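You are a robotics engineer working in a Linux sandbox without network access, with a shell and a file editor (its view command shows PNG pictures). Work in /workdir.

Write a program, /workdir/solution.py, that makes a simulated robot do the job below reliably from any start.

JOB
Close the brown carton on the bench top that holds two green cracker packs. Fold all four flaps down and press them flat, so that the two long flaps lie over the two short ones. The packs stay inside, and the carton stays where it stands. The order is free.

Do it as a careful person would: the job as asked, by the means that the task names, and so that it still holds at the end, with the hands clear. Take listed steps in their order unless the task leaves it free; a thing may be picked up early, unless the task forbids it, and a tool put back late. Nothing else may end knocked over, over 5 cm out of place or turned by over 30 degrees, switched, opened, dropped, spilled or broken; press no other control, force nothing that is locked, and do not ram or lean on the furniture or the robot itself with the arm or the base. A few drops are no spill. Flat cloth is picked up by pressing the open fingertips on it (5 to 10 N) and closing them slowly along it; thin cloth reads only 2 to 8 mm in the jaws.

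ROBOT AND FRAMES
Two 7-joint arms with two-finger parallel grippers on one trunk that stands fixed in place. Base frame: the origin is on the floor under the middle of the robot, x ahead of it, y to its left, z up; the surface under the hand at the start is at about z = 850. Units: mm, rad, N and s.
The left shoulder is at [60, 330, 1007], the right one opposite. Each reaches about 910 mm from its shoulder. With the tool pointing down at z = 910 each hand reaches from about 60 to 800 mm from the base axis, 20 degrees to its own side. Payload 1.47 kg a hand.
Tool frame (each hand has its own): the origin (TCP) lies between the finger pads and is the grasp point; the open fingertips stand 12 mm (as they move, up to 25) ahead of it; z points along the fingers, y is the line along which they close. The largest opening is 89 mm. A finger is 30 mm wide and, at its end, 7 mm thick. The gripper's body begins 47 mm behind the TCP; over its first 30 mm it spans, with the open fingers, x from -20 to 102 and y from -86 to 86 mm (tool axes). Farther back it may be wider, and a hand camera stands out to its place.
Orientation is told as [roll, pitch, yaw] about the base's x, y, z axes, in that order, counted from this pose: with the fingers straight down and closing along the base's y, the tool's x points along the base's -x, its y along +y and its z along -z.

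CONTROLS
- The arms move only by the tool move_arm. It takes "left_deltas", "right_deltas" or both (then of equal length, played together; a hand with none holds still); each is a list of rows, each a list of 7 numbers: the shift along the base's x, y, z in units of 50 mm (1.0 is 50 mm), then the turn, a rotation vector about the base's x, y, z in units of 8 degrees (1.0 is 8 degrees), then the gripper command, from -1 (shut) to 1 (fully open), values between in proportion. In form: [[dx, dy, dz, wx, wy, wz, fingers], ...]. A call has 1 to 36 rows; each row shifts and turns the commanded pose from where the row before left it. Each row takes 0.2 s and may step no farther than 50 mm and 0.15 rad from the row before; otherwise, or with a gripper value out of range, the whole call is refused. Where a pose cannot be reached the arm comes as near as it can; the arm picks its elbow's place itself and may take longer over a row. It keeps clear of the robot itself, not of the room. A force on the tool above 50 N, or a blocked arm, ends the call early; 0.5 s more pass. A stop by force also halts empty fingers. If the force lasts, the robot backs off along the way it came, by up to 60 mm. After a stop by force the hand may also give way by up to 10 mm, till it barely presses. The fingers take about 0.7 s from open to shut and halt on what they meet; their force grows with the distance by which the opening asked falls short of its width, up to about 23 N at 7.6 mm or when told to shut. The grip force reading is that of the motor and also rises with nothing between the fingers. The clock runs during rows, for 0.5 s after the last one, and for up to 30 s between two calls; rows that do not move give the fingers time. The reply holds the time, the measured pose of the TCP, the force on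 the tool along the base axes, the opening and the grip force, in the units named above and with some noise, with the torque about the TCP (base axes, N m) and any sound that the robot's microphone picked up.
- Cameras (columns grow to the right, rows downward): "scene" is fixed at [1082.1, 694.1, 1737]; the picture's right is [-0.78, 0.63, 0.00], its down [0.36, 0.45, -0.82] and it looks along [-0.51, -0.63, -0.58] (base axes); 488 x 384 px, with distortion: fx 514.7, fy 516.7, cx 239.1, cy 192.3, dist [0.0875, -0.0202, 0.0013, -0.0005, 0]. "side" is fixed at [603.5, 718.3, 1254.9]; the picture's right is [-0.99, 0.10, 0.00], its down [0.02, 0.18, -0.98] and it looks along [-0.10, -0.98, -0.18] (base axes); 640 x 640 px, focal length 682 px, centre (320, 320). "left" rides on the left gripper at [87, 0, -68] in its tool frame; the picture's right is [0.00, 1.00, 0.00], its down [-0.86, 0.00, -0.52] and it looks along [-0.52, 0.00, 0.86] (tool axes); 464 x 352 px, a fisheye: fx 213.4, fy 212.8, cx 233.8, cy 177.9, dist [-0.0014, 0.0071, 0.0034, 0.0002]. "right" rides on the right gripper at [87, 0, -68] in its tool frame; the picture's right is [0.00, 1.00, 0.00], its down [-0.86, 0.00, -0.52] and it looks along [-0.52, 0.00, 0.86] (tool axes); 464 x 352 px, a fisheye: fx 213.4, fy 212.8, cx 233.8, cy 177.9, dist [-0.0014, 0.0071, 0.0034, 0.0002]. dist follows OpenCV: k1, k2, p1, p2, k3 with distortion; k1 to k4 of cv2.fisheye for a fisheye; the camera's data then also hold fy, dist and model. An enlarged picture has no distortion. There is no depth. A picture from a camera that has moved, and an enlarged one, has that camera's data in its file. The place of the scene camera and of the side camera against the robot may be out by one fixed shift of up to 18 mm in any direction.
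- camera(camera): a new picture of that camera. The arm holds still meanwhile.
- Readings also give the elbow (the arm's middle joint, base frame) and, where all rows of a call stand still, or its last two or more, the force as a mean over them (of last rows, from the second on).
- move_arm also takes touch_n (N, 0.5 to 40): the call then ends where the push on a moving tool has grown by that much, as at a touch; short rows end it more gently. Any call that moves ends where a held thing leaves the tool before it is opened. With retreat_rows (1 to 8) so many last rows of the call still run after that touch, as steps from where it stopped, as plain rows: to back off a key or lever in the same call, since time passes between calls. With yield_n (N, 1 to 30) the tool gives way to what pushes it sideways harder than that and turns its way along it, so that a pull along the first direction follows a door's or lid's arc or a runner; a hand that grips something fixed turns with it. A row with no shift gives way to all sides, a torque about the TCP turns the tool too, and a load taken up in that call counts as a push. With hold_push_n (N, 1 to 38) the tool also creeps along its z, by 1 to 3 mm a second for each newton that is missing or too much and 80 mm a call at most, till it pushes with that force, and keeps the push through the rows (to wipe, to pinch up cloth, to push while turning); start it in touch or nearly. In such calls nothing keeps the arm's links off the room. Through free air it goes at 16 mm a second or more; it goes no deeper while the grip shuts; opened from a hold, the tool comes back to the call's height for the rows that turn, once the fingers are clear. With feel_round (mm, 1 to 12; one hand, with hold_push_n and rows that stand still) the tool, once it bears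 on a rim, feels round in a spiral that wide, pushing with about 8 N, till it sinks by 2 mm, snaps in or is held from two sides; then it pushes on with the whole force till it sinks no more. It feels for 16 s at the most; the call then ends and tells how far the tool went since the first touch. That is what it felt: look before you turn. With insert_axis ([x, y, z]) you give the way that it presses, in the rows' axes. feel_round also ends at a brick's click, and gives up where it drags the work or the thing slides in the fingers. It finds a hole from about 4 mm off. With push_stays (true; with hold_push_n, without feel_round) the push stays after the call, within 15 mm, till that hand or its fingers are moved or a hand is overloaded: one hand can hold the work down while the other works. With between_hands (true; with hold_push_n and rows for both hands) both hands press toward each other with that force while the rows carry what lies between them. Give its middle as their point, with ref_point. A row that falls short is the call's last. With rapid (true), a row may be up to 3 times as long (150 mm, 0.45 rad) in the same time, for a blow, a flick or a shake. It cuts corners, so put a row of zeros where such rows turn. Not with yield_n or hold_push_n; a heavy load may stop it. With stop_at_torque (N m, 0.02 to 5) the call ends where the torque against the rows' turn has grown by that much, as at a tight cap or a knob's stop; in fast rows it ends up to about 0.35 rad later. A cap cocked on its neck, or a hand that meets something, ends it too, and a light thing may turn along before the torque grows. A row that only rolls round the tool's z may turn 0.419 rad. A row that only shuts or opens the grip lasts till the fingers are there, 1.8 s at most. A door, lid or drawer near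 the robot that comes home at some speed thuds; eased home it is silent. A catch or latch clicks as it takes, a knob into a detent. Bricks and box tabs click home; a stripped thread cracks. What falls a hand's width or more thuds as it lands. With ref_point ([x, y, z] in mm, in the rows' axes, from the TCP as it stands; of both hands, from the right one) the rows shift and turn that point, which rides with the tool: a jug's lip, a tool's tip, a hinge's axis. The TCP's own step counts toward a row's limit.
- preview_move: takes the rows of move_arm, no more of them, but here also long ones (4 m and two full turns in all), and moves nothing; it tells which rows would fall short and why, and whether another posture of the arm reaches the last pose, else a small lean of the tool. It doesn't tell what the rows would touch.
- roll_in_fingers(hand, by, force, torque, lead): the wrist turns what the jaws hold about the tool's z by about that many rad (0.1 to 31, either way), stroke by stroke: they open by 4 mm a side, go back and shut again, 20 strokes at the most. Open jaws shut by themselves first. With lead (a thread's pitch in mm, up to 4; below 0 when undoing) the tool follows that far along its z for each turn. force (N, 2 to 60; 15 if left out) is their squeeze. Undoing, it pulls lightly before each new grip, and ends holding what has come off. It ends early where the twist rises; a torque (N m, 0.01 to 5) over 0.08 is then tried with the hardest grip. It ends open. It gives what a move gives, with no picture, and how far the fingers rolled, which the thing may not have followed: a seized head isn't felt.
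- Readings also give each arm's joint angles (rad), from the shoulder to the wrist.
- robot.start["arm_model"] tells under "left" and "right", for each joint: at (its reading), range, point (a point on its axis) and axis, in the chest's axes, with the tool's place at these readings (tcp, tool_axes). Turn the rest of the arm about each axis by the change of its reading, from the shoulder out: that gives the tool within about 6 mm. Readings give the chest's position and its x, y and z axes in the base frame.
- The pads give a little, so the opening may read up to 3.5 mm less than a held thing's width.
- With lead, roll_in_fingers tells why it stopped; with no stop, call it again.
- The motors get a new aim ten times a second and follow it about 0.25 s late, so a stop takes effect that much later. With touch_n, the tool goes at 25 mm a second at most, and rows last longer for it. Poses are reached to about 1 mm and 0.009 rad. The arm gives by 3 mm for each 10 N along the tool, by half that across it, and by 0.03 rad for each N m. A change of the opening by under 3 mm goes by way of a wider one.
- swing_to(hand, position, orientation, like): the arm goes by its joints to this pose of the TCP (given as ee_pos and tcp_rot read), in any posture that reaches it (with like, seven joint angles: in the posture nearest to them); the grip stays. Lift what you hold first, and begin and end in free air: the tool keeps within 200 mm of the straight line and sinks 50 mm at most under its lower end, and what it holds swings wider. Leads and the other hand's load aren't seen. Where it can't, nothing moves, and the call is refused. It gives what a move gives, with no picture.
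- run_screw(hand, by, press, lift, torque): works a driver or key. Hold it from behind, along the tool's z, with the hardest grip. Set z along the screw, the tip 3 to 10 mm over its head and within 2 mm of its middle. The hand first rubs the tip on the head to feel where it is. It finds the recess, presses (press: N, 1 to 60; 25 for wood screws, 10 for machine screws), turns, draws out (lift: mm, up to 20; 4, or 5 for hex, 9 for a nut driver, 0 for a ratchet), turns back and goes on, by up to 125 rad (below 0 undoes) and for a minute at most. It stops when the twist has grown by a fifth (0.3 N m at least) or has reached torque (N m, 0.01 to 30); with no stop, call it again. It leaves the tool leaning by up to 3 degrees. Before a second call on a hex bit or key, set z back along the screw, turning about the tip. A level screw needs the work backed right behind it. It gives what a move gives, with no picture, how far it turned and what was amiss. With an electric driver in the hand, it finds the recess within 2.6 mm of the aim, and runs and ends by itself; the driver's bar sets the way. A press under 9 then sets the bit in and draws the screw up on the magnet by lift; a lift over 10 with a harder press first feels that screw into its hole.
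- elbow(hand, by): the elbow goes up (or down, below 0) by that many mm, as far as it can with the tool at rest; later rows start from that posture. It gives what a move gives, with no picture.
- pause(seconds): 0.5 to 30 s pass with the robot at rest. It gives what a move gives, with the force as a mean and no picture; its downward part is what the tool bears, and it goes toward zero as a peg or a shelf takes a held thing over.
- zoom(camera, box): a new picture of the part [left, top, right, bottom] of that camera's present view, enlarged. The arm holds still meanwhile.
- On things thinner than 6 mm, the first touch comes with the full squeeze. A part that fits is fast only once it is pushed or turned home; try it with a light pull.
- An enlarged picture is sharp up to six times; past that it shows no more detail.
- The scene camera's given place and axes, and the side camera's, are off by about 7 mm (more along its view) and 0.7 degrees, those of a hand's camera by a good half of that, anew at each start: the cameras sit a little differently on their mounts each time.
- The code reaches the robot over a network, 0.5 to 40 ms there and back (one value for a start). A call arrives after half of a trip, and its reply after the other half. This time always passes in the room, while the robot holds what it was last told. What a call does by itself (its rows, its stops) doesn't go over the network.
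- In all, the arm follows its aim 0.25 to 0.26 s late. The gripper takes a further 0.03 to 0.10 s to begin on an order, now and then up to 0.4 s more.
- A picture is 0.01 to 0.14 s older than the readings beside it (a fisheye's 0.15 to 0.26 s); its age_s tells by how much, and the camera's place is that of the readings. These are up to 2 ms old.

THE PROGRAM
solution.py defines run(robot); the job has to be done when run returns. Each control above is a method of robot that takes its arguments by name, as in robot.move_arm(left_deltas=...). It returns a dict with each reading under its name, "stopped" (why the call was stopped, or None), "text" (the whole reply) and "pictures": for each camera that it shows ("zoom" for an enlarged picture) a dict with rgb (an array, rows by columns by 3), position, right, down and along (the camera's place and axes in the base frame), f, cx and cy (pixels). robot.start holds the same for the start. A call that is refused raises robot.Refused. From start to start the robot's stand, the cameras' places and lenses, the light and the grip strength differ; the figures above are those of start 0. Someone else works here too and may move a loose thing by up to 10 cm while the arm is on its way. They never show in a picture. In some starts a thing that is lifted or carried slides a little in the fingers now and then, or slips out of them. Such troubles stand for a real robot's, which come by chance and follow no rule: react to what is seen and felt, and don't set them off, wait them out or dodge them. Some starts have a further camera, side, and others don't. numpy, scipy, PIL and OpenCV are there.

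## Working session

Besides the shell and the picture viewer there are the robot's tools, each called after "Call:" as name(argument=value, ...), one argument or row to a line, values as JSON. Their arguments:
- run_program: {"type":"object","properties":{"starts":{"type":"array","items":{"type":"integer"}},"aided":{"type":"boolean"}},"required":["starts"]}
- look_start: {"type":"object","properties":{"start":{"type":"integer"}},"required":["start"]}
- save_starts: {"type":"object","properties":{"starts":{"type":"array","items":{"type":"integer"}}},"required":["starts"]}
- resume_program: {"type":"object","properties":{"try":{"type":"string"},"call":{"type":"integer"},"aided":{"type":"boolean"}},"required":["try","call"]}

Start 0 reads:
time: 0.0
left_ee_pos: [298.3, 117.3, 1262.9]
left_tcp_rot: [0.0, 0.0, 0.0]
left_wrist_force: [0.4, 0.2, -0.2]
left_wrist_torque: [0.01, -0.04, 0.02]
left_opening: 88.9
left_grasp_force: 0.0
left_joint angles: [0.698, -0.311, 0.021, 1.471, 0.007, 1.981, -2.421]
left_elbow: [28.8, 355.7, 1302.5]
right_ee_pos: [354.1, -167.1, 1268.8]
right_tcp_rot: [0.0, -0.002, 0.0]
right_wrist_force: [0.4, -0.4, -0.1]
right_wrist_torque: [0.0, 0.02, -0.05]
right_opening: 89.0
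right_grasp_force: 0.0
right_joint angles: [0.956, -0.265, -0.325, 1.391, -0.093, 1.998, -2.538]
right_elbow: [57.1, -363.5, 1303.2]
chest position: [-0.3, 0.1, 1007.0]
chest axes: [[1.0, 0.0002, 0.0], [-0.0002, 1.0, 0.0], [0.0, 0.0, 1.0]]
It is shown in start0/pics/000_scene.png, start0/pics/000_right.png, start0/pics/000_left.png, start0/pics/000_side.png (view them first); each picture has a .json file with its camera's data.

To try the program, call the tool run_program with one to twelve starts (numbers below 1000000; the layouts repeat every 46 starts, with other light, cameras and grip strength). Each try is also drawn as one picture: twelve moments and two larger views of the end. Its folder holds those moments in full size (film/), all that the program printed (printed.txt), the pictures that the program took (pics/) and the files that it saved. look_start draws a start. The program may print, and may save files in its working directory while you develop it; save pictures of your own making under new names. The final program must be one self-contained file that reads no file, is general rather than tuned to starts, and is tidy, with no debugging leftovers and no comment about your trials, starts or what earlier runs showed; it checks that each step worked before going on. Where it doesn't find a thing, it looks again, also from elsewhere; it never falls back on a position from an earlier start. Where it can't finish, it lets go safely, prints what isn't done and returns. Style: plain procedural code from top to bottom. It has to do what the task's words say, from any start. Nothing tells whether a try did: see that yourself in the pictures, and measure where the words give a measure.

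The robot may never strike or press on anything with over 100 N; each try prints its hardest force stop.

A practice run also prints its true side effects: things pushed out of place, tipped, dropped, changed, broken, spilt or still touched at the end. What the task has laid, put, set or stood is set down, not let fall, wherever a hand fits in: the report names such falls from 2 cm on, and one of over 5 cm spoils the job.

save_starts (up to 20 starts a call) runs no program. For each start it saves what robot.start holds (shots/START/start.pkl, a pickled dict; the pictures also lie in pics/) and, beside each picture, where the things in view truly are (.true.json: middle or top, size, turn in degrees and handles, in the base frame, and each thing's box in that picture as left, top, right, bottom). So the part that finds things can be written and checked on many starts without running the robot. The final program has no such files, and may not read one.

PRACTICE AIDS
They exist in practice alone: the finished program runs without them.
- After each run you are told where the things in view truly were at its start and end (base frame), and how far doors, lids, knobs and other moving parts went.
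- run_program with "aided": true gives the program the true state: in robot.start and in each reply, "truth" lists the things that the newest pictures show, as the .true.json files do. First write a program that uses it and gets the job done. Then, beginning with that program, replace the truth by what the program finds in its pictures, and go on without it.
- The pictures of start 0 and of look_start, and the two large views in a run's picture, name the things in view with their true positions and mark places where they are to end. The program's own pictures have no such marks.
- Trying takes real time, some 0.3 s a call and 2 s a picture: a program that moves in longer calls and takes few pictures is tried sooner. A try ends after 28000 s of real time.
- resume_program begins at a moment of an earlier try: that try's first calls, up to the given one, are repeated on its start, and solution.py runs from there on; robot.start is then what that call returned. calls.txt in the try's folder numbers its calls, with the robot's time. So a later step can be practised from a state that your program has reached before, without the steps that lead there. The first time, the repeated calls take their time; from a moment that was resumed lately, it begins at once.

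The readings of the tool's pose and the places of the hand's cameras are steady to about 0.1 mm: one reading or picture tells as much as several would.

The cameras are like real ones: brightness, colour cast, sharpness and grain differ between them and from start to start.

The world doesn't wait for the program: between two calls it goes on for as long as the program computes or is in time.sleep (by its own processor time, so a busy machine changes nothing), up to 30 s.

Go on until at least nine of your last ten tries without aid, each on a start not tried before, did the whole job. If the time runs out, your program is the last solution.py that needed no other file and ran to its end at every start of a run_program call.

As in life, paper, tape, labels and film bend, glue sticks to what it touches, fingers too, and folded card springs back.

```bash
cd /workdir; ls -laR . | head -50; cat start0/pics/*.json; nproc; python3 -c "import cv2, scipy, numpy; print(cv2.__version__, scipy.__version__, numpy.__version__)"
```

```text
.:
total 16
drwxr-xr-x  4 agent agent 4096 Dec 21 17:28 .
drwxr-xr-x 22 root  root  4096 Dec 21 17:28 ..
drwxr-xr-x  2 agent agent 4096 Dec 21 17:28 pics
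drwxr-xr-x  3 agent agent 4096 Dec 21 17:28 start0

./pics:
total 8
drwxr-xr-x 2 agent agent 4096 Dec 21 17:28 .
drwxr-xr-x 4 agent agent 4096 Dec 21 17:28 ..

./start0:
total 12
drwxr-xr-x 3 agent agent 4096 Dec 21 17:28 .
drwxr-xr-x 4 agent agent 4096 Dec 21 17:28 ..
drwxr-xr-x 2 agent agent 4096 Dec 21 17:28 pics

./start0/pics:
total 1280
drwxr-xr-x 2 agent agent   4096 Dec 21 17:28 .
drwxr-xr-x 3 agent agent   4096 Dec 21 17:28 ..
-rw-r--r-- 1 agent agent    271 Jan  1  1970 000_left.json
-rw-r--r-- 1 agent agent 211033 Jan  1  1970 000_left.png
-rw-r--r-- 1 agent agent    269 Jan  1  1970 000_right.json
-rw-r--r-- 1 agent agent 225404 Jan  1  1970 000_right.png
-rw-r--r-- 1 agent agent    275 Jan  1  1970 000_scene.json
-rw-r--r-- 1 agent agent 257556 Jan  1  1970 000_scene.png
-rw-r--r-- 1 agent agent    195 Jan  1  1970 000_side.json
-rw-r--r-- 1 agent agent 583839 Jan  1  1970 000_side.png
{"position": [211.7, 115.9, 1331.0], "right": [-0.0001, 1.0, -0.0002], "down": [0.8551, 0.0003, 0.5184], "along": [0.5184, -0.0001, -0.8551], "f": 213.4, "cx": 233.8, "cy": 177.9, "fy": 212.8, "dist": [-0.0014, 0.0071, 0.0034, 0.0002], "model": "fisheye", "age_s": 0.186}{"position": [267.4, -167.5, 1336.9], "right": [-0.0008, 1.0, -0.0005], "down": [0.8546, 0.0009, 0.5193], "along": [0.5193, -0.0, -0.8546], "f": 213.4, "cx": 233.8, "cy": 177.9, "fy": 212.8, "dist": [-0.0014, 0.0071, 0.0034, 0.0002], "model": "fisheye", "age_s": 0.197}{"position": [1082.1, 694.1, 1737.0], "right": [-0.7766, 0.6299, 0.0], "down": [0.3638, 0.4485, -0.8164], "along": [-0.5143, -0.634, -0.5775], "f": 514.7, "cx": 239.1, "cy": 192.3, "fy": 516.7, "dist": [0.0875, -0.0202, 0.0013, -0.0005, 0], "model": "radial", "age_s": 0.107}{"position": [603.5, 718.3, 1254.9], "right": [-0.9946, 0.1034, 0.0], "down":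 [0.019, 0.1823, -0.9831], "along": [-0.1017, -0.9778, -0.1833], "f": 682.4, "cx": 320.0, "cy": 320.0, "age_s": 0.048}2
4.12.0 1.16.1 2.3.5
```

View /workdir/start0/pics/000_scene.png

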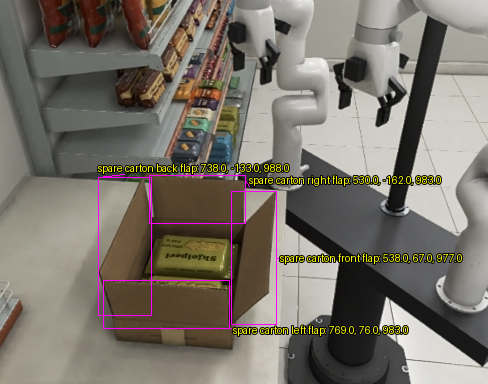

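View /workdir/start0/pics/000_right.png

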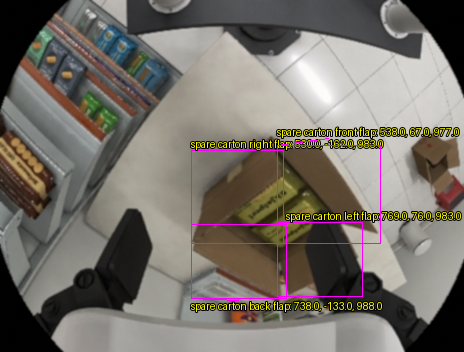

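View /workdir/start0/pics/000_left.png

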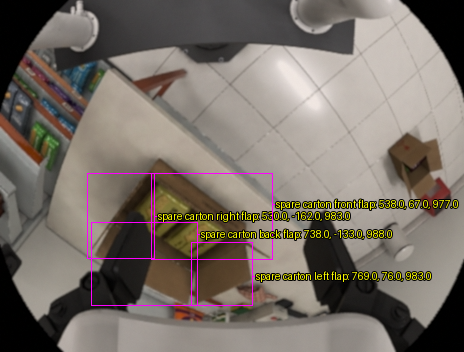

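View /workdir/start0/pics/000_side.png

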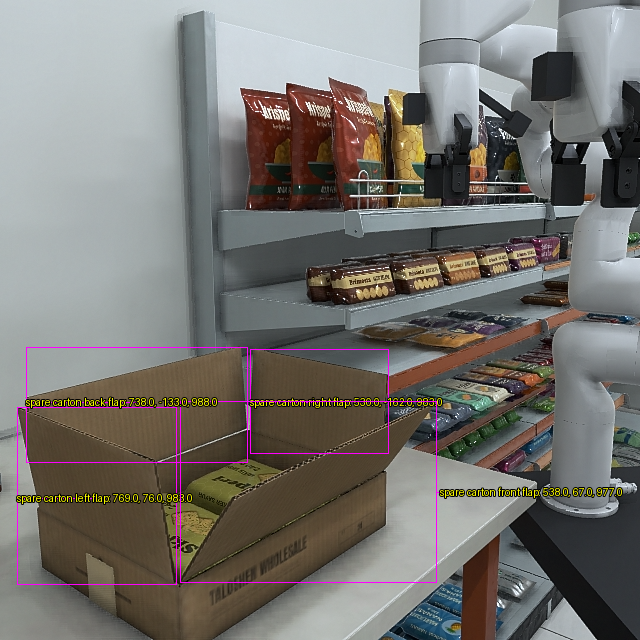

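Call:
save_starts(
  starts=[0,1,2,3,4,5,6,7,8,9,10,11,12,13,14,15,16,17,18,19],
)

```text
shots/0: start.pkl, pics/000_scene.true.json, pics/000_right.true.json, pics/000_left.true.json, pics/000_side.true.json
shots/1: start.pkl, pics/000_scene.true.json, pics/000_right.true.json, pics/000_left.true.json, pics/000_side.true.json
shots/2: start.pkl, pics/000_scene.true.json, pics/000_right.true.json, pics/000_left.true.json, pics/000_side.true.json
shots/3: start.pkl, pics/000_scene.true.json, pics/000_right.true.json, pics/000_left.true.json, pics/000_side.true.json
shots/4: start.pkl, pics/000_scene.true.json, pics/000_right.true.json, pics/000_left.true.json, pics/000_side.true.json
shots/5: start.pkl, pics/000_scene.true.json, pics/000_right.true.json, pics/000_left.true.json, pics/000_side.true.json
shots/6: start.pkl, pics/000_scene.true.json, pics/000_right.true.json, pics/000_left.true.json, pics/000_side.true.json
shots/7: start.pkl, pics/000_scene.true.json, pics/000_right.true.json, pics/000_left.true.json, pics/000_side.true.json
shots/8: start.pkl, pics/000_scene.true.json, pics/000_right.true.json, pics/000_left.true.json, pics/000_side.true.json
shots/9: start.pkl, pics/000_scene.true.json, pics/000_right.true.json, pics/000_left.true.json, pics/000_side.true.json
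shots/10: start.pkl, pics/000_scene.true.json, pics/000_right.true.json, pics/000_left.true.json, pics/000_side.true.json
shots/11: start.pkl, pics/000_scene.true.json, pics/000_right.true.json, pics/000_left.true.json, pics/000_side.true.json
shots/12: start.pkl, pics/000_scene.true.json, pics/000_right.true.json, pics/000_left.true.json, pics/000_side.true.json
shots/13: start.pkl, pics/000_scene.true.json, pics/000_right.true.json, pics/000_left.true.json, pics/000_side.true.json
shots/14: start.pkl, pics/000_scene.true.json, pics/000_right.true.json, pics/000_left.true.json, pics/000_side.true.json
shots/15: start.pkl, pics/000_scene.true.json, pics/000_right.true.json, pics/000_left.true.json, pics/000_side.true.json
shots/16: start.pkl, pics/000_scene.true.json, pics/000_right.true.json, pics/000_left.true.json, pics/000_side.true.json
shots/17: start.pkl, pics/000_scene.true.json, pics/000_right.true.json, pics/000_left.true.json, pics/000_side.true.json
shots/18: start.pkl, pics/000_scene.true.json, pics/000_right.true.json, pics/000_left.true.json, pics/000_side.true.json
shots/19: start.pkl, pics/000_scene.true.json, pics/000_right.true.json, pics/000_left.true.json, pics/000_side.true.json
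```

```bash
cd /workdir; ls shots/0 shots/0/pics; cat shots/0/pics/000_scene.true.json; echo; python3 -c "
import pickle
d=pickle.load(open('shots/0/start.pkl','rb'))
for k,v in d.items():
    if k=='pictures':
        for c,p in v.items():
            print(c,{a:(b.shape if a=='rgb' else b) for a,b in p.items()})
    else: print(k,':',v)
"
```

```text
shots/0:
pics
start.pkl

shots/0/pics:
000_left.json
000_left.png
000_left.true.json
000_right.json
000_right.png
000_right.true.json
000_scene.json
000_scene.png
000_scene.true.json
000_side.json
000_side.png
000_side.true.json
{"time_s": 0.0, "things": [{"name": "spare carton left flap", "centre": [769.0, 76.0, 983.0], "handles": [[773.0, 81.0, 1038.0]], "moves": "turns", "axis": [-0.71, 0.71, 0.0], "pivot": [763.0, 71.0, 922.0], "now": 7.0, "shut_open": [-90.0, 60.0], "box": [103, 280, 229, 328]}, {"name": "spare carton right flap", "centre": [530.0, -162.0, 983.0], "handles": [[527.0, -166.0, 1038.0]], "moves": "turns", "axis": [0.71, -0.71, 0.0], "pivot": [534.0, -159.0, 922.0], "now": 5.0, "shut_open": [-90.0, 60.0], "box": [149, 175, 245, 223]}, {"name": "spare carton front flap", "centre": [538.0, 67.0, 977.0], "handles": [[516.0, 89.0, 1021.0]], "moves": "turns", "axis": [-0.71, -0.71, 0.0], "pivot": [562.0, 42.0, 927.0], "now": 35.2, "shut_open": [-90.0, 60.0], "box": [231, 191, 276, 324]}, {"name": "spare carton back flap", "centre": [738.0, -133.0, 988.0], "handles": [[741.0, -136.0, 1042.0]], "moves": "turns", "axis": [0.71, 0.71, 0.0], "pivot": [735.0, -130.0, 927.0], "now": 4.0, "shut_open": [-90.0, 60.0], "box": [98, 177, 151, 315]}]}
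stopped : None
text : time: 0.0
left_ee_pos: [298.3, 117.3, 1262.9]
left_tcp_rot: [0.0, 0.0, 0.0]
left_wrist_force: [0.4, 0.2, -0.2]
left_wrist_torque: [0.01, -0.04, 0.02]
left_opening: 88.9
left_grasp_force: 0.0
left_joint angles: [0.698, -0.311, 0.021, 1.471, 0.007, 1.981, -2.421]
left_elbow: [28.8, 355.7, 1302.5]
right_ee_pos: [354.1, -167.1, 1268.8]
right_tcp_rot: [0.0, -0.002, 0.0]
right_wrist_force: [0.4, -0.4, -0.1]
right_wrist_torque: [0.0, 0.02, -0.05]
right_opening: 89.0
right_grasp_force: 0.0
right_joint angles: [0.956, -0.265, -0.325, 1.391, -0.093, 1.998, -2.538]
right_elbow: [57.1, -363.5, 1303.2]
chest position: [-0.3, 0.1, 1007.0]
chest axes: [[1.0, 0.0002, 0.0], [-0.0002, 1.0, 0.0], [0.0, 0.0, 1.0]]
time : 0.0
left_ee_pos : [298.3, 117.3, 1262.9]
left_tcp_rot : [0.0, 0.0, 0.0]
left_wrist_force : [0.4, 0.2, -0.2]
left_wrist_torque : [0.01, -0.04, 0.02]
left_opening : 88.9
left_grasp_force : 0.0
left_joint angles : [0.698, -0.311, 0.021, 1.471, 0.007, 1.981, -2.421]
left_elbow : [28.8, 355.7, 1302.5]
right_ee_pos : [354.1, -167.1, 1268.8]
right_tcp_rot : [0.0, -0.002, 0.0]
right_wrist_force : [0.4, -0.4, -0.1]
right_wrist_torque : [0.0, 0.02, -0.05]
right_opening : 89.0
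right_grasp_force : 0.0
right_joint angles : [0.956, -0.265, -0.325, 1.391, -0.093, 1.998, -2.538]
right_elbow : [57.1, -363.5, 1303.2]
chest position : [-0.3, 0.1, 1007.0]
chest axes : [[1.0, 0.0002, 0.0], [-0.0002, 1.0, 0.0], [0.0, 0.0, 1.0]]
scene {'position': array([1082.1,  694.1, 1737. ]), 'right': array([-0.7766,  0.6299,  0.    ]), 'down': array([ 0.3638,  0.4485, -0.8164]), 'along': array([-0.5143, -0.634 , -0.5775]), 'f': 514.7, 'cx': 239.1, 'cy': 192.3, 'fy': 516.7, 'dist': array([ 0.0875, -0.0202,  0.0013, -0.0005,  0.    ]), 'model': 'radial', 'age_s': 0.107, 'rgb': (384, 488, 3)}
right {'position': array([ 267.4, -167.5, 1336.9]), 'right': array([-8.e-04,  1.e+00, -5.e-04]), 'down': array([0.8546, 0.0009, 0.5193]), 'along': array([ 0.5193, -0.    , -0.8546]), 'f': 213.4, 'cx': 233.8, 'cy': 177.9, 'fy': 212.8, 'dist': array([-0.0014,  0.0071,  0.0034,  0.0002]), 'model': 'fisheye', 'age_s': 0.197, 'rgb': (352, 464, 3)}
left {'position': array([ 211.7,  115.9, 1331. ]), 'right': array([-1.e-04,  1.e+00, -2.e-04]), 'down': array([8.551e-01, 3.000e-04, 5.184e-01]), 'along': array([ 5.184e-01, -1.000e-04, -8.551e-01]), 'f': 213.4, 'cx': 233.8, 'cy': 177.9, 'fy': 212.8, 'dist': array([-0.0014,  0.0071,  0.0034,  0.0002]), 'model': 'fisheye', 'age_s': 0.186, 'rgb': (352, 464, 3)}
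side {'position': array([ 603.5,  718.3, 1254.9]), 'right': array([-0.9946,  0.1034,  0.    ]), 'down': array([ 0.019 ,  0.1823, -0.9831]), 'along': array([-0.1017, -0.9778, -0.1833]), 'f': 682.4, 'cx': 320.0, 'cy': 320.0, 'age_s': 0.048, 'rgb': (640, 640, 3)}
arm_model : {'left': {'at': [0.69813, -0.31137, 0.02112, 1.47219, 0.00698, 1.98077, -2.42025], 'range': [[-3.05433, 3.05433], [-2.02458, 2.05949], [-3.05433, 3.05433], [-0.05236, 3.15905], [-3.05433, 3.05433], [-1.65806, 3.10669], [-3.05433, 3.05433]], 'point': [[60.0, 330.0, 0.0], [60.0, 330.0, 0.0], [-8.8, 387.7, 278.9], [28.8, 354.7, 295.0], [241.1, 167.3, 502.6], [241.1, 167.3, 502.6], [298.2, 117.1, 405.6]], 'axis': [[0.0, 0.0, -1.0], [0.6428, 0.766, 0.0], [0.2347, -0.1969, -0.9519], [0.6582, 0.7529, 0.0065], [-0.6888, 0.6056, -0.3986], [0.6603, 0.751, 0.0001], [0.0, -0.0001, 1.0]], 'slides': [False, False, False, False, False, False, False], 'tcp': [298.2, 117.1, 255.8], 'tool_axes': [[-1.0, -0.0001, 0.0], [-0.0001, 1.0, 0.0001], [0.0, 0.0001, -1.0]]}, 'right': {'at': [0.95609, -0.26477, -0.32446, 1.39155, -0.09268, 1.9991, -2.53841], 'range': [[-3.05433, 3.05433], [-2.02458, 2.05949], [-3.05433, 3.05433], [-0.05236, 3.15905], [-3.05433, 3.05433], [-1.65806, 3.10669], [-3.05433, 3.05433]], 'point': [[60.0, -330.0, 0.0], [60.0, -330.0, 0.0], [15.8, -392.7, 282.8], [57.1, -363.1, 295.8], [291.1, -210.3, 508.5], [291.1, -210.3, 508.5], [353.8, -167.2, 411.6]], 'axis': [[0.0, 0.0, 1.0], [-0.8169, 0.5767, 0.0], [-0.151, -0.2138, 0.9651], [-0.5969, 0.798, 0.0834], [0.7485, 0.5163, 0.4161], [-0.5676, 0.8233, -0.0007], [0.001, -0.0001, -1.0]], 'slides': [False, False, False, False, False, False, False], 'tcp': [353.9, -167.2, 261.8], 'tool_axes': [[-1.0, -0.0004, -0.001], [-0.0004, 1.0, -0.0001], [0.001, -0.0001, -1.0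]]}}
```

Call:
save_starts(
  starts=[20,21,22,23,24,25,26,27,28,29,30,31,32,33,34,35,36,37,38,39],
)

```text
shots/20: start.pkl, pics/000_scene.true.json, pics/000_right.true.json, pics/000_left.true.json, pics/000_side.true.json
shots/21: start.pkl, pics/000_scene.true.json, pics/000_right.true.json, pics/000_left.true.json, pics/000_side.true.json
shots/22: start.pkl, pics/000_scene.true.json, pics/000_right.true.json, pics/000_left.true.json, pics/000_side.true.json
shots/23: start.pkl, pics/000_scene.true.json, pics/000_right.true.json, pics/000_left.true.json, pics/000_side.true.json
shots/24: start.pkl, pics/000_scene.true.json, pics/000_right.true.json, pics/000_left.true.json, pics/000_side.true.json
shots/25: start.pkl, pics/000_scene.true.json, pics/000_right.true.json, pics/000_left.true.json, pics/000_side.true.json
shots/26: start.pkl, pics/000_scene.true.json, pics/000_right.true.json, pics/000_left.true.json, pics/000_side.true.json
shots/27: start.pkl, pics/000_scene.true.json, pics/000_right.true.json, pics/000_left.true.json, pics/000_side.true.json
shots/28: start.pkl, pics/000_scene.true.json, pics/000_right.true.json, pics/000_left.true.json, pics/000_side.true.json
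shots/29: start.pkl, pics/000_scene.true.json, pics/000_right.true.json, pics/000_left.true.json, pics/000_side.true.json
shots/30: start.pkl, pics/000_scene.true.json, pics/000_right.true.json, pics/000_left.true.json, pics/000_side.true.json
shots/31: start.pkl, pics/000_scene.true.json, pics/000_right.true.json, pics/000_left.true.json, pics/000_side.true.json
shots/32: start.pkl, pics/000_scene.true.json, pics/000_right.true.json, pics/000_left.true.json, pics/000_side.true.json
shots/33: start.pkl, pics/000_scene.true.json, pics/000_right.true.json, pics/000_left.true.json, pics/000_side.true.json
shots/34: start.pkl, pics/000_scene.true.json, pics/000_right.true.json, pics/000_left.true.json, pics/000_side.true.json
shots/35: start.pkl, pics/000_scene.true.json, pics/000_right.true.json, pics/000_left.true.json, pics/000_side.true.json
shots/36: start.pkl, pics/000_scene.true.json, pics/000_right.true.json, pics/000_left.true.json, pics/000_side.true.json
shots/37: start.pkl, pics/000_scene.true.json, pics/000_right.true.json, pics/000_left.true.json, pics/000_side.true.json
shots/38: start.pkl, pics/000_scene.true.json, pics/000_right.true.json, pics/000_left.true.json, pics/000_side.true.json
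shots/39: start.pkl, pics/000_scene.true.json, pics/000_right.true.json, pics/000_left.true.json, pics/000_side.true.json
```

Call:
save_starts(
  starts=[40,41,42,43,44,45,46,47,48,49,50,51,52,53,54,55,56,57,58,59],
)

```text
shots/40: start.pkl, pics/000_scene.true.json, pics/000_right.true.json, pics/000_left.true.json, pics/000_side.true.json
shots/41: start.pkl, pics/000_scene.true.json, pics/000_right.true.json, pics/000_left.true.json, pics/000_side.true.json
shots/42: start.pkl, pics/000_scene.true.json, pics/000_right.true.json, pics/000_left.true.json, pics/000_side.true.json
shots/43: start.pkl, pics/000_scene.true.json, pics/000_right.true.json, pics/000_left.true.json, pics/000_side.true.json
shots/44: start.pkl, pics/000_scene.true.json, pics/000_right.true.json, pics/000_left.true.json, pics/000_side.true.json
shots/45: start.pkl, pics/000_scene.true.json, pics/000_right.true.json, pics/000_left.true.json, pics/000_side.true.json
shots/46: start.pkl, pics/000_scene.true.json, pics/000_right.true.json, pics/000_left.true.json, pics/000_side.true.json
shots/47: start.pkl, pics/000_scene.true.json, pics/000_right.true.json, pics/000_left.true.json, pics/000_side.true.json
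shots/48: start.pkl, pics/000_scene.true.json, pics/000_right.true.json, pics/000_left.true.json, pics/000_side.true.json
shots/49: start.pkl, pics/000_scene.true.json, pics/000_right.true.json, pics/000_left.true.json, pics/000_side.true.json
shots/50: start.pkl, pics/000_scene.true.json, pics/000_right.true.json, pics/000_left.true.json, pics/000_side.true.json
shots/51: start.pkl, pics/000_scene.true.json, pics/000_right.true.json, pics/000_left.true.json, pics/000_side.true.json
shots/52: start.pkl, pics/000_scene.true.json, pics/000_right.true.json, pics/000_left.true.json, pics/000_side.true.json
shots/53: start.pkl, pics/000_scene.true.json, pics/000_right.true.json, pics/000_left.true.json, pics/000_side.true.json
shots/54: start.pkl, pics/000_scene.true.json, pics/000_right.true.json, pics/000_left.true.json, pics/000_side.true.json
shots/55: start.pkl, pics/000_scene.true.json, pics/000_right.true.json, pics/000_left.true.json, pics/000_side.true.json
shots/56: start.pkl, pics/000_scene.true.json, pics/000_right.true.json, pics/000_left.true.json, pics/000_side.true.json
shots/57: start.pkl, pics/000_scene.true.json, pics/000_right.true.json, pics/000_left.true.json, pics/000_side.true.json
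shots/58: start.pkl, pics/000_scene.true.json, pics/000_right.true.json, pics/000_left.true.json, pics/000_side.true.json
shots/59: start.pkl, pics/000_scene.true.json, pics/000_right.true.json, pics/000_left.true.json, pics/000_side.true.json
```

```bash
cd /workdir; mkdir -p dev; cat > dev/tab.py <<'E'
import json,pickle,numpy as np,glob
for s in range(60):
    th={}
    for f in glob.glob(f'shots/{s}/pics/*.true.json'):
        for t in json.load(open(f))['things']: th[t['name']]=t
    d=pickle.load(open(f'shots/{s}/start.pkl','rb'))
    g=lambda n:th['spare carton '+n+' flap']
    try:
        L,R,F,B=[g(n) for n in('left','right','front','back')]
    except KeyError: print(s,list(th)); continue
    P=lambda t:np.array(t['pivot'])
    c=(P(L)+P(R))/2
    dl=P(L)-P(R); df=P(F)-P(B)
    fl=[np.linalg.norm(np.array(t['centre'])-P(t))*2 for t in (L,R,F,B)]
    print(s,len(th),'c',c.round(),'LR %.0f FB %.0f'%(np.linalg.norm(dl),np.linalg.norm(df)),'yaw %.0f'%np.degrees(np.arctan2(dl[1],dl[0])),'zF',P(F)[2],'ang',[t['now'] for t in (L,R,F,B)],'len',np.round(fl), 'side' in d['pictures'], np.round(d['left_ee_pos']),np.round(d['right_ee_pos']))
E
python3 dev/tab.py
cat > dev/mont.py <<'E'
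import sys,pickle,numpy as np,cv2
cam=sys.argv[1]; ss=list(map(int,sys.argv[3:]))
ims=[]
for s in ss:
    d=pickle.load(open(f'shots/{s}/start.pkl','rb'))
    im=d['pictures'][cam]['rgb'][:,:,::-1].copy()
    cv2.putText(im,str(s),(5,25),0,0.8,(0,0,255),2); ims.append(im)
while len(ims)%4: ims.append(ims[0]*0)
cv2.imwrite(sys.argv[2],np.vstack([np.hstack(ims[i:i+4]) for i in range(0,len(ims),4)]))
E
python3 dev/mont.py scene dev/m1.png 0 1 2 3 4 5 6 7 8 9 10 11; python3 dev/mont.py right dev/m2.png 0 1 2 3 4 5 6 7 8 9 10 11
```

```text
0 4 c [648. -44. 922.] LR 325 FB 244 yaw 45 zF 927.0 ang [7.0, 5.0, 35.2, 4.0] len [123. 122. 122. 122.] True [ 298.  117. 1263.] [ 354. -167. 1269.]
1 6 c [648.  26. 922.] LR 324 FB 244 yaw 45 zF 927.0 ang [7.0, 5.0, 35.2, 4.0] len [123. 123. 122. 122.] True [ 335.  202. 1243.] [ 375. -114. 1206.]
2 4 c [614.  -8. 922.] LR 324 FB 244 yaw 45 zF 927.0 ang [7.0, 5.0, 35.2, 4.0] len [123. 123. 122. 122.] True [ 348.  179. 1254.] [ 297. -121. 1268.]
3 6 c [648. -44. 922.] LR 325 FB 244 yaw 45 zF 927.0 ang [7.0, 5.0, 35.2, 4.0] len [123. 122. 122. 122.] True [ 287.  517. 1269.] [ 344. -187. 1238.]
4 7 c [648.  26. 922.] LR 324 FB 245 yaw 45 zF 927.0 ang [7.0, 5.0, 35.2, 4.0] len [123. 123. 122. 122.] True [ 339.  617. 1173.] [ 365. -141. 1203.]
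5 8 c [614.  -8. 922.] LR 324 FB 245 yaw 45 zF 927.0 ang [7.0, 5.0, 35.2, 4.0] len [123. 123. 122. 122.] True [ 352.  172. 1177.] [ 350. -176. 1238.]
6 6 c [648. -44. 922.] LR 325 FB 244 yaw 45 zF 927.0 ang [7.0, 5.0, 35.2, 4.0] len [123. 122. 122. 122.] True [ 354.  167. 1225.] [ 349. -177. 1220.]
7 6 c [648.  26. 922.] LR 324 FB 244 yaw 45 zF 927.0 ang [7.0, 5.0, 35.2, 4.0] len [123. 123. 122. 122.] True [ 265.  540. 1240.] [ 365. -142. 1250.]
8 7 c [614.  -8. 922.] LR 324 FB 245 yaw 45 zF 927.0 ang [7.0, 5.0, 35.2, 4.0] len [123. 123. 122. 122.] True [ 352.  171. 1251.] [ 359. -158. 1194.]
9 5 c [648. -44. 922.] LR 325 FB 244 yaw 45 zF 927.0 ang [7.0, 5.0, 35.2, 4.0] len [123. 122. 122. 122.] True [ 369.  585. 1220.] [ 360. -154. 1219.]
10 4 c [648.  26. 922.] LR 324 FB 245 yaw 45 zF 927.0 ang [7.0, 5.0, 35.2, 4.0] len [123. 123. 122. 122.] True [ 362.  150. 1259.] [ 306.  -96. 1272.]
11 6 c [614.  -8. 922.] LR 324 FB 245 yaw 45 zF 927.0 ang [7.0, 5.0, 35.2, 4.0] len [123. 123. 122. 122.] True [ 276.  529. 1279.] [ 350. -175. 1270.]
12 5 c [648. -44. 922.] LR 325 FB 244 yaw 45 zF 927.0 ang [7.0, 5.0, 35.2, 4.0] len [123. 122. 122. 122.] True [ 379.  100. 1228.] [ 366. -139. 1206.]
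13 6 c [648.  26. 922.] LR 324 FB 245 yaw 45 zF 927.0 ang [7.0, 5.0, 35.2, 4.0] len [123. 123. 122. 122.] True [ 336.  201. 1248.] [ 354. -166. 1217.]
14 6 c [614.  -8. 922.] LR 324 FB 245 yaw 45 zF 927.0 ang [7.0, 5.0, 35.2, 4.0] len [123. 123. 122. 122.] True [ 276.  529. 1272.] [ 347. -181. 1273.]
15 4 c [648. -44. 922.] LR 325 FB 244 yaw 45 zF 927.0 ang [7.0, 5.0, 35.2, 4.0] len [123. 122. 122. 122.] True [ 364.  146. 1184.] [ 356. -164. 1252.]
16 6 c [648.  26. 922.] LR 324 FB 245 yaw 45 zF 927.0 ang [7.0, 5.0, 35.2, 4.0] len [123. 123. 122. 122.] True [ 355.  166. 1253.] [ 374. -115. 1227.]
17 7 c [614.  -8. 922.] LR 324 FB 245 yaw 45 zF 927.0 ang [7.0, 5.0, 35.2, 4.0] len [123. 123. 122. 122.] True [ 354.  601. 1220.] [ 360. -154. 1199.]
18 6 c [648. -44. 922.] LR 325 FB 244 yaw 45 zF 927.0 ang [7.0, 5.0, 35.2, 4.0] len [123. 122. 122. 122.] True [ 379.   99. 1225.] [ 341. -193. 1226.]
19 5 c [648.  26. 922.] LR 324 FB 244 yaw 45 zF 927.0 ang [7.0, 5.0, 35.2, 4.0] len [123. 123. 122. 122.] True [ 353.  171. 1215.] [ 300. -113. 1266.]
20 5 c [614.  -8. 922.] LR 324 FB 244 yaw 45 zF 927.0 ang [7.0, 5.0, 35.2, 4.0] len [123. 123. 122. 122.] True [ 349.  177. 1195.] [ 299. -114. 1276.]
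21 4 c [648. -44. 922.] LR 324 FB 243 yaw 45 zF 927.0 ang [7.0, 5.0, 35.2, 4.0] len [123. 123. 122. 122.] True [ 378.  101. 1222.] [ 291. -135. 1270.]
22 6 c [648.  26. 922.] LR 324 FB 245 yaw 45 zF 927.0 ang [7.0, 5.0, 35.2, 4.0] len [123. 123. 122. 122.] True [ 357.  162. 1210.] [ 377. -106. 1228.]
23 7 c [614.  -8. 922.] LR 324 FB 245 yaw 45 zF 927.0 ang [7.0, 5.0, 35.2, 4.0] len [123. 123. 122. 122.] True [ 354.  601. 1211.] [ 359. -157. 1242.]
24 6 c [648. -44. 922.] LR 325 FB 244 yaw 45 zF 927.0 ang [7.0, 5.0, 35.2, 4.0] len [123. 122. 122. 122.] True [ 369.  585. 1180.] [ 344. -186. 1224.]
25 7 c [648.  26. 922.] LR 324 FB 244 yaw 45 zF 927.0 ang [7.0, 5.0, 35.2, 4.0] len [123. 123. 122. 122.] True [ 345.  185. 1226.] [ 366. -139. 1236.]
26 4 c [614.  -8. 922.] LR 324 FB 245 yaw 45 zF 927.0 ang [7.0, 5.0, 35.2, 4.0] len [123. 123. 122. 122.] True [ 351.  174. 1265.] [ 303. -104. 1254.]
27 5 c [648. -44. 922.] LR 325 FB 244 yaw 45 zF 927.0 ang [7.0, 5.0, 35.2, 4.0] len [123. 122. 122. 122.] True [ 357.  160. 1198.] [ 349. -177. 1248.]
28 7 c [648.  26. 922.] LR 324 FB 245 yaw 45 zF 927.0 ang [7.0, 5.0, 35.2, 4.0] len [123. 123. 122. 122.] True [ 264.  541. 1279.] [ 374. -117. 1186.]
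29 8 c [614.  -8. 922.] LR 324 FB 245 yaw 45 zF 927.0 ang [7.0, 5.0, 35.2, 4.0] len [123. 123. 122. 122.] True [ 355.  166. 1228.] [ 343. -189. 1178.]
30 6 c [648. -44. 922.] LR 325 FB 244 yaw 45 zF 927.0 ang [7.0, 5.0, 35.2, 4.0] len [123. 122. 122. 122.] True [ 355.  166. 1262.] [ 337. -199. 1200.]
31 8 c [648.  26. 922.] LR 324 FB 245 yaw 45 zF 927.0 ang [7.0, 5.0, 35.2, 4.0] len [123. 123. 122. 122.] True [ 359.  157. 1181.] [ 355. -165. 1177.]
32 7 c [614.  -8. 922.] LR 324 FB 245 yaw 45 zF 927.0 ang [7.0, 5.0, 35.2, 4.0] len [123. 123. 122. 122.] True [ 361.  152. 1231.] [ 373. -120. 1220.]
33 7 c [648.  26. 922.] LR 324 FB 245 yaw 45 zF 927.0 ang [7.0, 5.0, 35.2, 4.0] len [123. 123. 122. 122.] True [ 360.  155. 1200.] [ 370. -127. 1179.]
34 6 c [614.  -8. 922.] LR 324 FB 245 yaw 45 zF 927.0 ang [7.0, 5.0, 35.2, 4.0] len [123. 123. 122. 122.] True [ 276.  529. 1272.] [ 345. -186. 1252.]
35 4 c [648.  26. 922.] LR 324 FB 245 yaw 45 zF 927.0 ang [7.0, 5.0, 35.2, 4.0] len [123. 123. 122. 122.] True [ 360.  154. 1256.] [ 305.  -98. 1248.]
36 6 c [614.  -8. 922.] LR 324 FB 245 yaw 45 zF 927.0 ang [7.0, 5.0, 35.2, 4.0] len [123. 123. 122. 122.] True [ 359.  157. 1197.] [ 306.  -97. 1254.]
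37 5 c [648.  26. 922.] LR 324 FB 245 yaw 45 zF 927.0 ang [7.0, 5.0, 35.2, 4.0] len [123. 123. 122. 122.] True [ 366.  140. 1229.] [ 308.  -87. 1266.]
38 6 c [614.  -8. 922.] LR 324 FB 244 yaw 45 zF 927.0 ang [7.0, 5.0, 35.2, 4.0] len [123. 123. 122. 122.] True [ 361.  153. 1219.] [ 365. -142. 1252.]
39 7 c [614.  -8. 922.] LR 324 FB 245 yaw 45 zF 927.0 ang [7.0, 5.0, 35.2, 4.0] len [123. 123. 122. 122.] True [ 368.  135. 1246.] [ 370. -127. 1223.]
40 6 c [614.  -8. 922.] LR 324 FB 244 yaw 45 zF 927.0 ang [7.0, 5.0, 35.2, 4.0] len [123. 123. 122. 122.] True [ 295.  125. 1282.] [ 364. -144. 1245.]
41 6 c [614.  -8. 922.] LR 324 FB 245 yaw 45 zF 927.0 ang [7.0, 5.0, 35.2, 4.0] len [123. 123. 122. 122.] True [ 357.  161. 1196.] [ 358. -160. 1256.]
42 6 c [614.  -8. 922.] LR 324 FB 244 yaw 45 zF 927.0 ang [7.0, 5.0, 35.2, 4.0] len [123. 123. 122. 122.] True [ 350.  176. 1218.] [ 367. -138. 1230.]
43 8 c [614.  -8. 922.] LR 324 FB 245 yaw 45 zF 927.0 ang [7.0, 5.0, 35.2, 4.0] len [123. 123. 122. 122.] True [ 348.  180. 1241.] [ 353. -169. 1183.]
44 6 c [614.  -8. 922.] LR 324 FB 245 yaw 45 zF 927.0 ang [7.0, 5.0, 35.2, 4.0] len [123. 123. 122. 122.] True [ 276.  529. 1261.] [ 362. -150. 1234.]
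45 6 c [614.  -8. 922.] LR 324 FB 245 yaw 45 zF 927.0 ang [7.0, 5.0, 35.2, 4.0] len [123. 123. 122. 122.] True [ 293.  130. 1278.] [ 355. -166. 1210.]
46 6 c [648. -44. 922.] LR 325 FB 244 yaw 45 zF 927.0 ang [7.0, 5.0, 35.2, 4.0] len [123. 122. 122. 122.] True [ 356.  162. 1242.] [ 343. -189. 1270.]
47 7 c [648.  26. 922.] LR 324 FB 245 yaw 45 zF 927.0 ang [7.0, 5.0, 35.2, 4.0] len [123. 123. 122. 122.] True [ 348.  180. 1209.] [ 368. -133. 1206.]
48 7 c [614.  -8. 922.] LR 324 FB 245 yaw 45 zF 927.0 ang [7.0, 5.0, 35.2, 4.0] len [123. 123. 122. 122.] True [ 354.  601. 1175.] [ 370. -128. 1210.]
49 6 c [648. -44. 922.] LR 325 FB 244 yaw 45 zF 927.0 ang [7.0, 5.0, 35.2, 4.0] len [123. 122. 122. 122.] True [ 365.  143. 1239.] [ 342. -191. 1223.]
50 5 c [648.  26. 922.] LR 324 FB 244 yaw 45 zF 927.0 ang [7.0, 5.0, 35.2, 4.0] len [123. 123. 122. 122.] True [ 367.  137. 1233.] [ 297. -119. 1278.]
51 6 c [614.  -8. 922.] LR 324 FB 245 yaw 45 zF 927.0 ang [7.0, 5.0, 35.2, 4.0] len [123. 123. 122. 122.] True [ 355.  602. 1174.] [ 346. -183. 1259.]
52 6 c [648. -44. 922.] LR 325 FB 244 yaw 45 zF 927.0 ang [7.0, 5.0, 35.2, 4.0] len [123. 122. 122. 122.] True [ 287.  517. 1254.] [ 342. -192. 1179.]
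53 7 c [648.  26. 922.] LR 324 FB 244 yaw 45 zF 927.0 ang [7.0, 5.0, 35.2, 4.0] len [123. 123. 122. 122.] True [ 347.  182. 1264.] [ 365. -142. 1235.]
54 6 c [614.  -8. 922.] LR 324 FB 245 yaw 45 zF 927.0 ang [7.0, 5.0, 35.2, 4.0] len [123. 123. 122. 122.] True [ 276.  529. 1259.] [ 364. -146. 1226.]
55 4 c [648. -44. 922.] LR 325 FB 244 yaw 45 zF 927.0 ang [7.0, 5.0, 35.2, 4.0] len [123. 122. 122. 122.] True [ 361.  152. 1232.] [ 283. -151. 1279.]
56 6 c [648.  26. 922.] LR 324 FB 245 yaw 45 zF 927.0 ang [7.0, 5.0, 35.2, 4.0] len [123. 123. 122. 122.] True [ 339.  617. 1186.] [ 374. -116. 1221.]
57 7 c [614.  -8. 922.] LR 324 FB 245 yaw 45 zF 927.0 ang [7.0, 5.0, 35.2, 4.0] len [123. 123. 122. 122.] True [ 353.  170. 1263.] [ 354. -168. 1249.]
58 4 c [648. -44. 922.] LR 325 FB 244 yaw 45 zF 927.0 ang [7.0, 5.0, 35.2, 4.0] len [123. 122. 122. 122.] True [ 369.  585. 1217.] [ 294. -127. 1272.]
59 7 c [648.  26. 922.] LR 324 FB 245 yaw 45 zF 927.0 ang [7.0, 5.0, 35.2, 4.0] len [123. 123. 122. 122.] True [ 356.  163. 1213.] [ 375. -115. 1179.]
```

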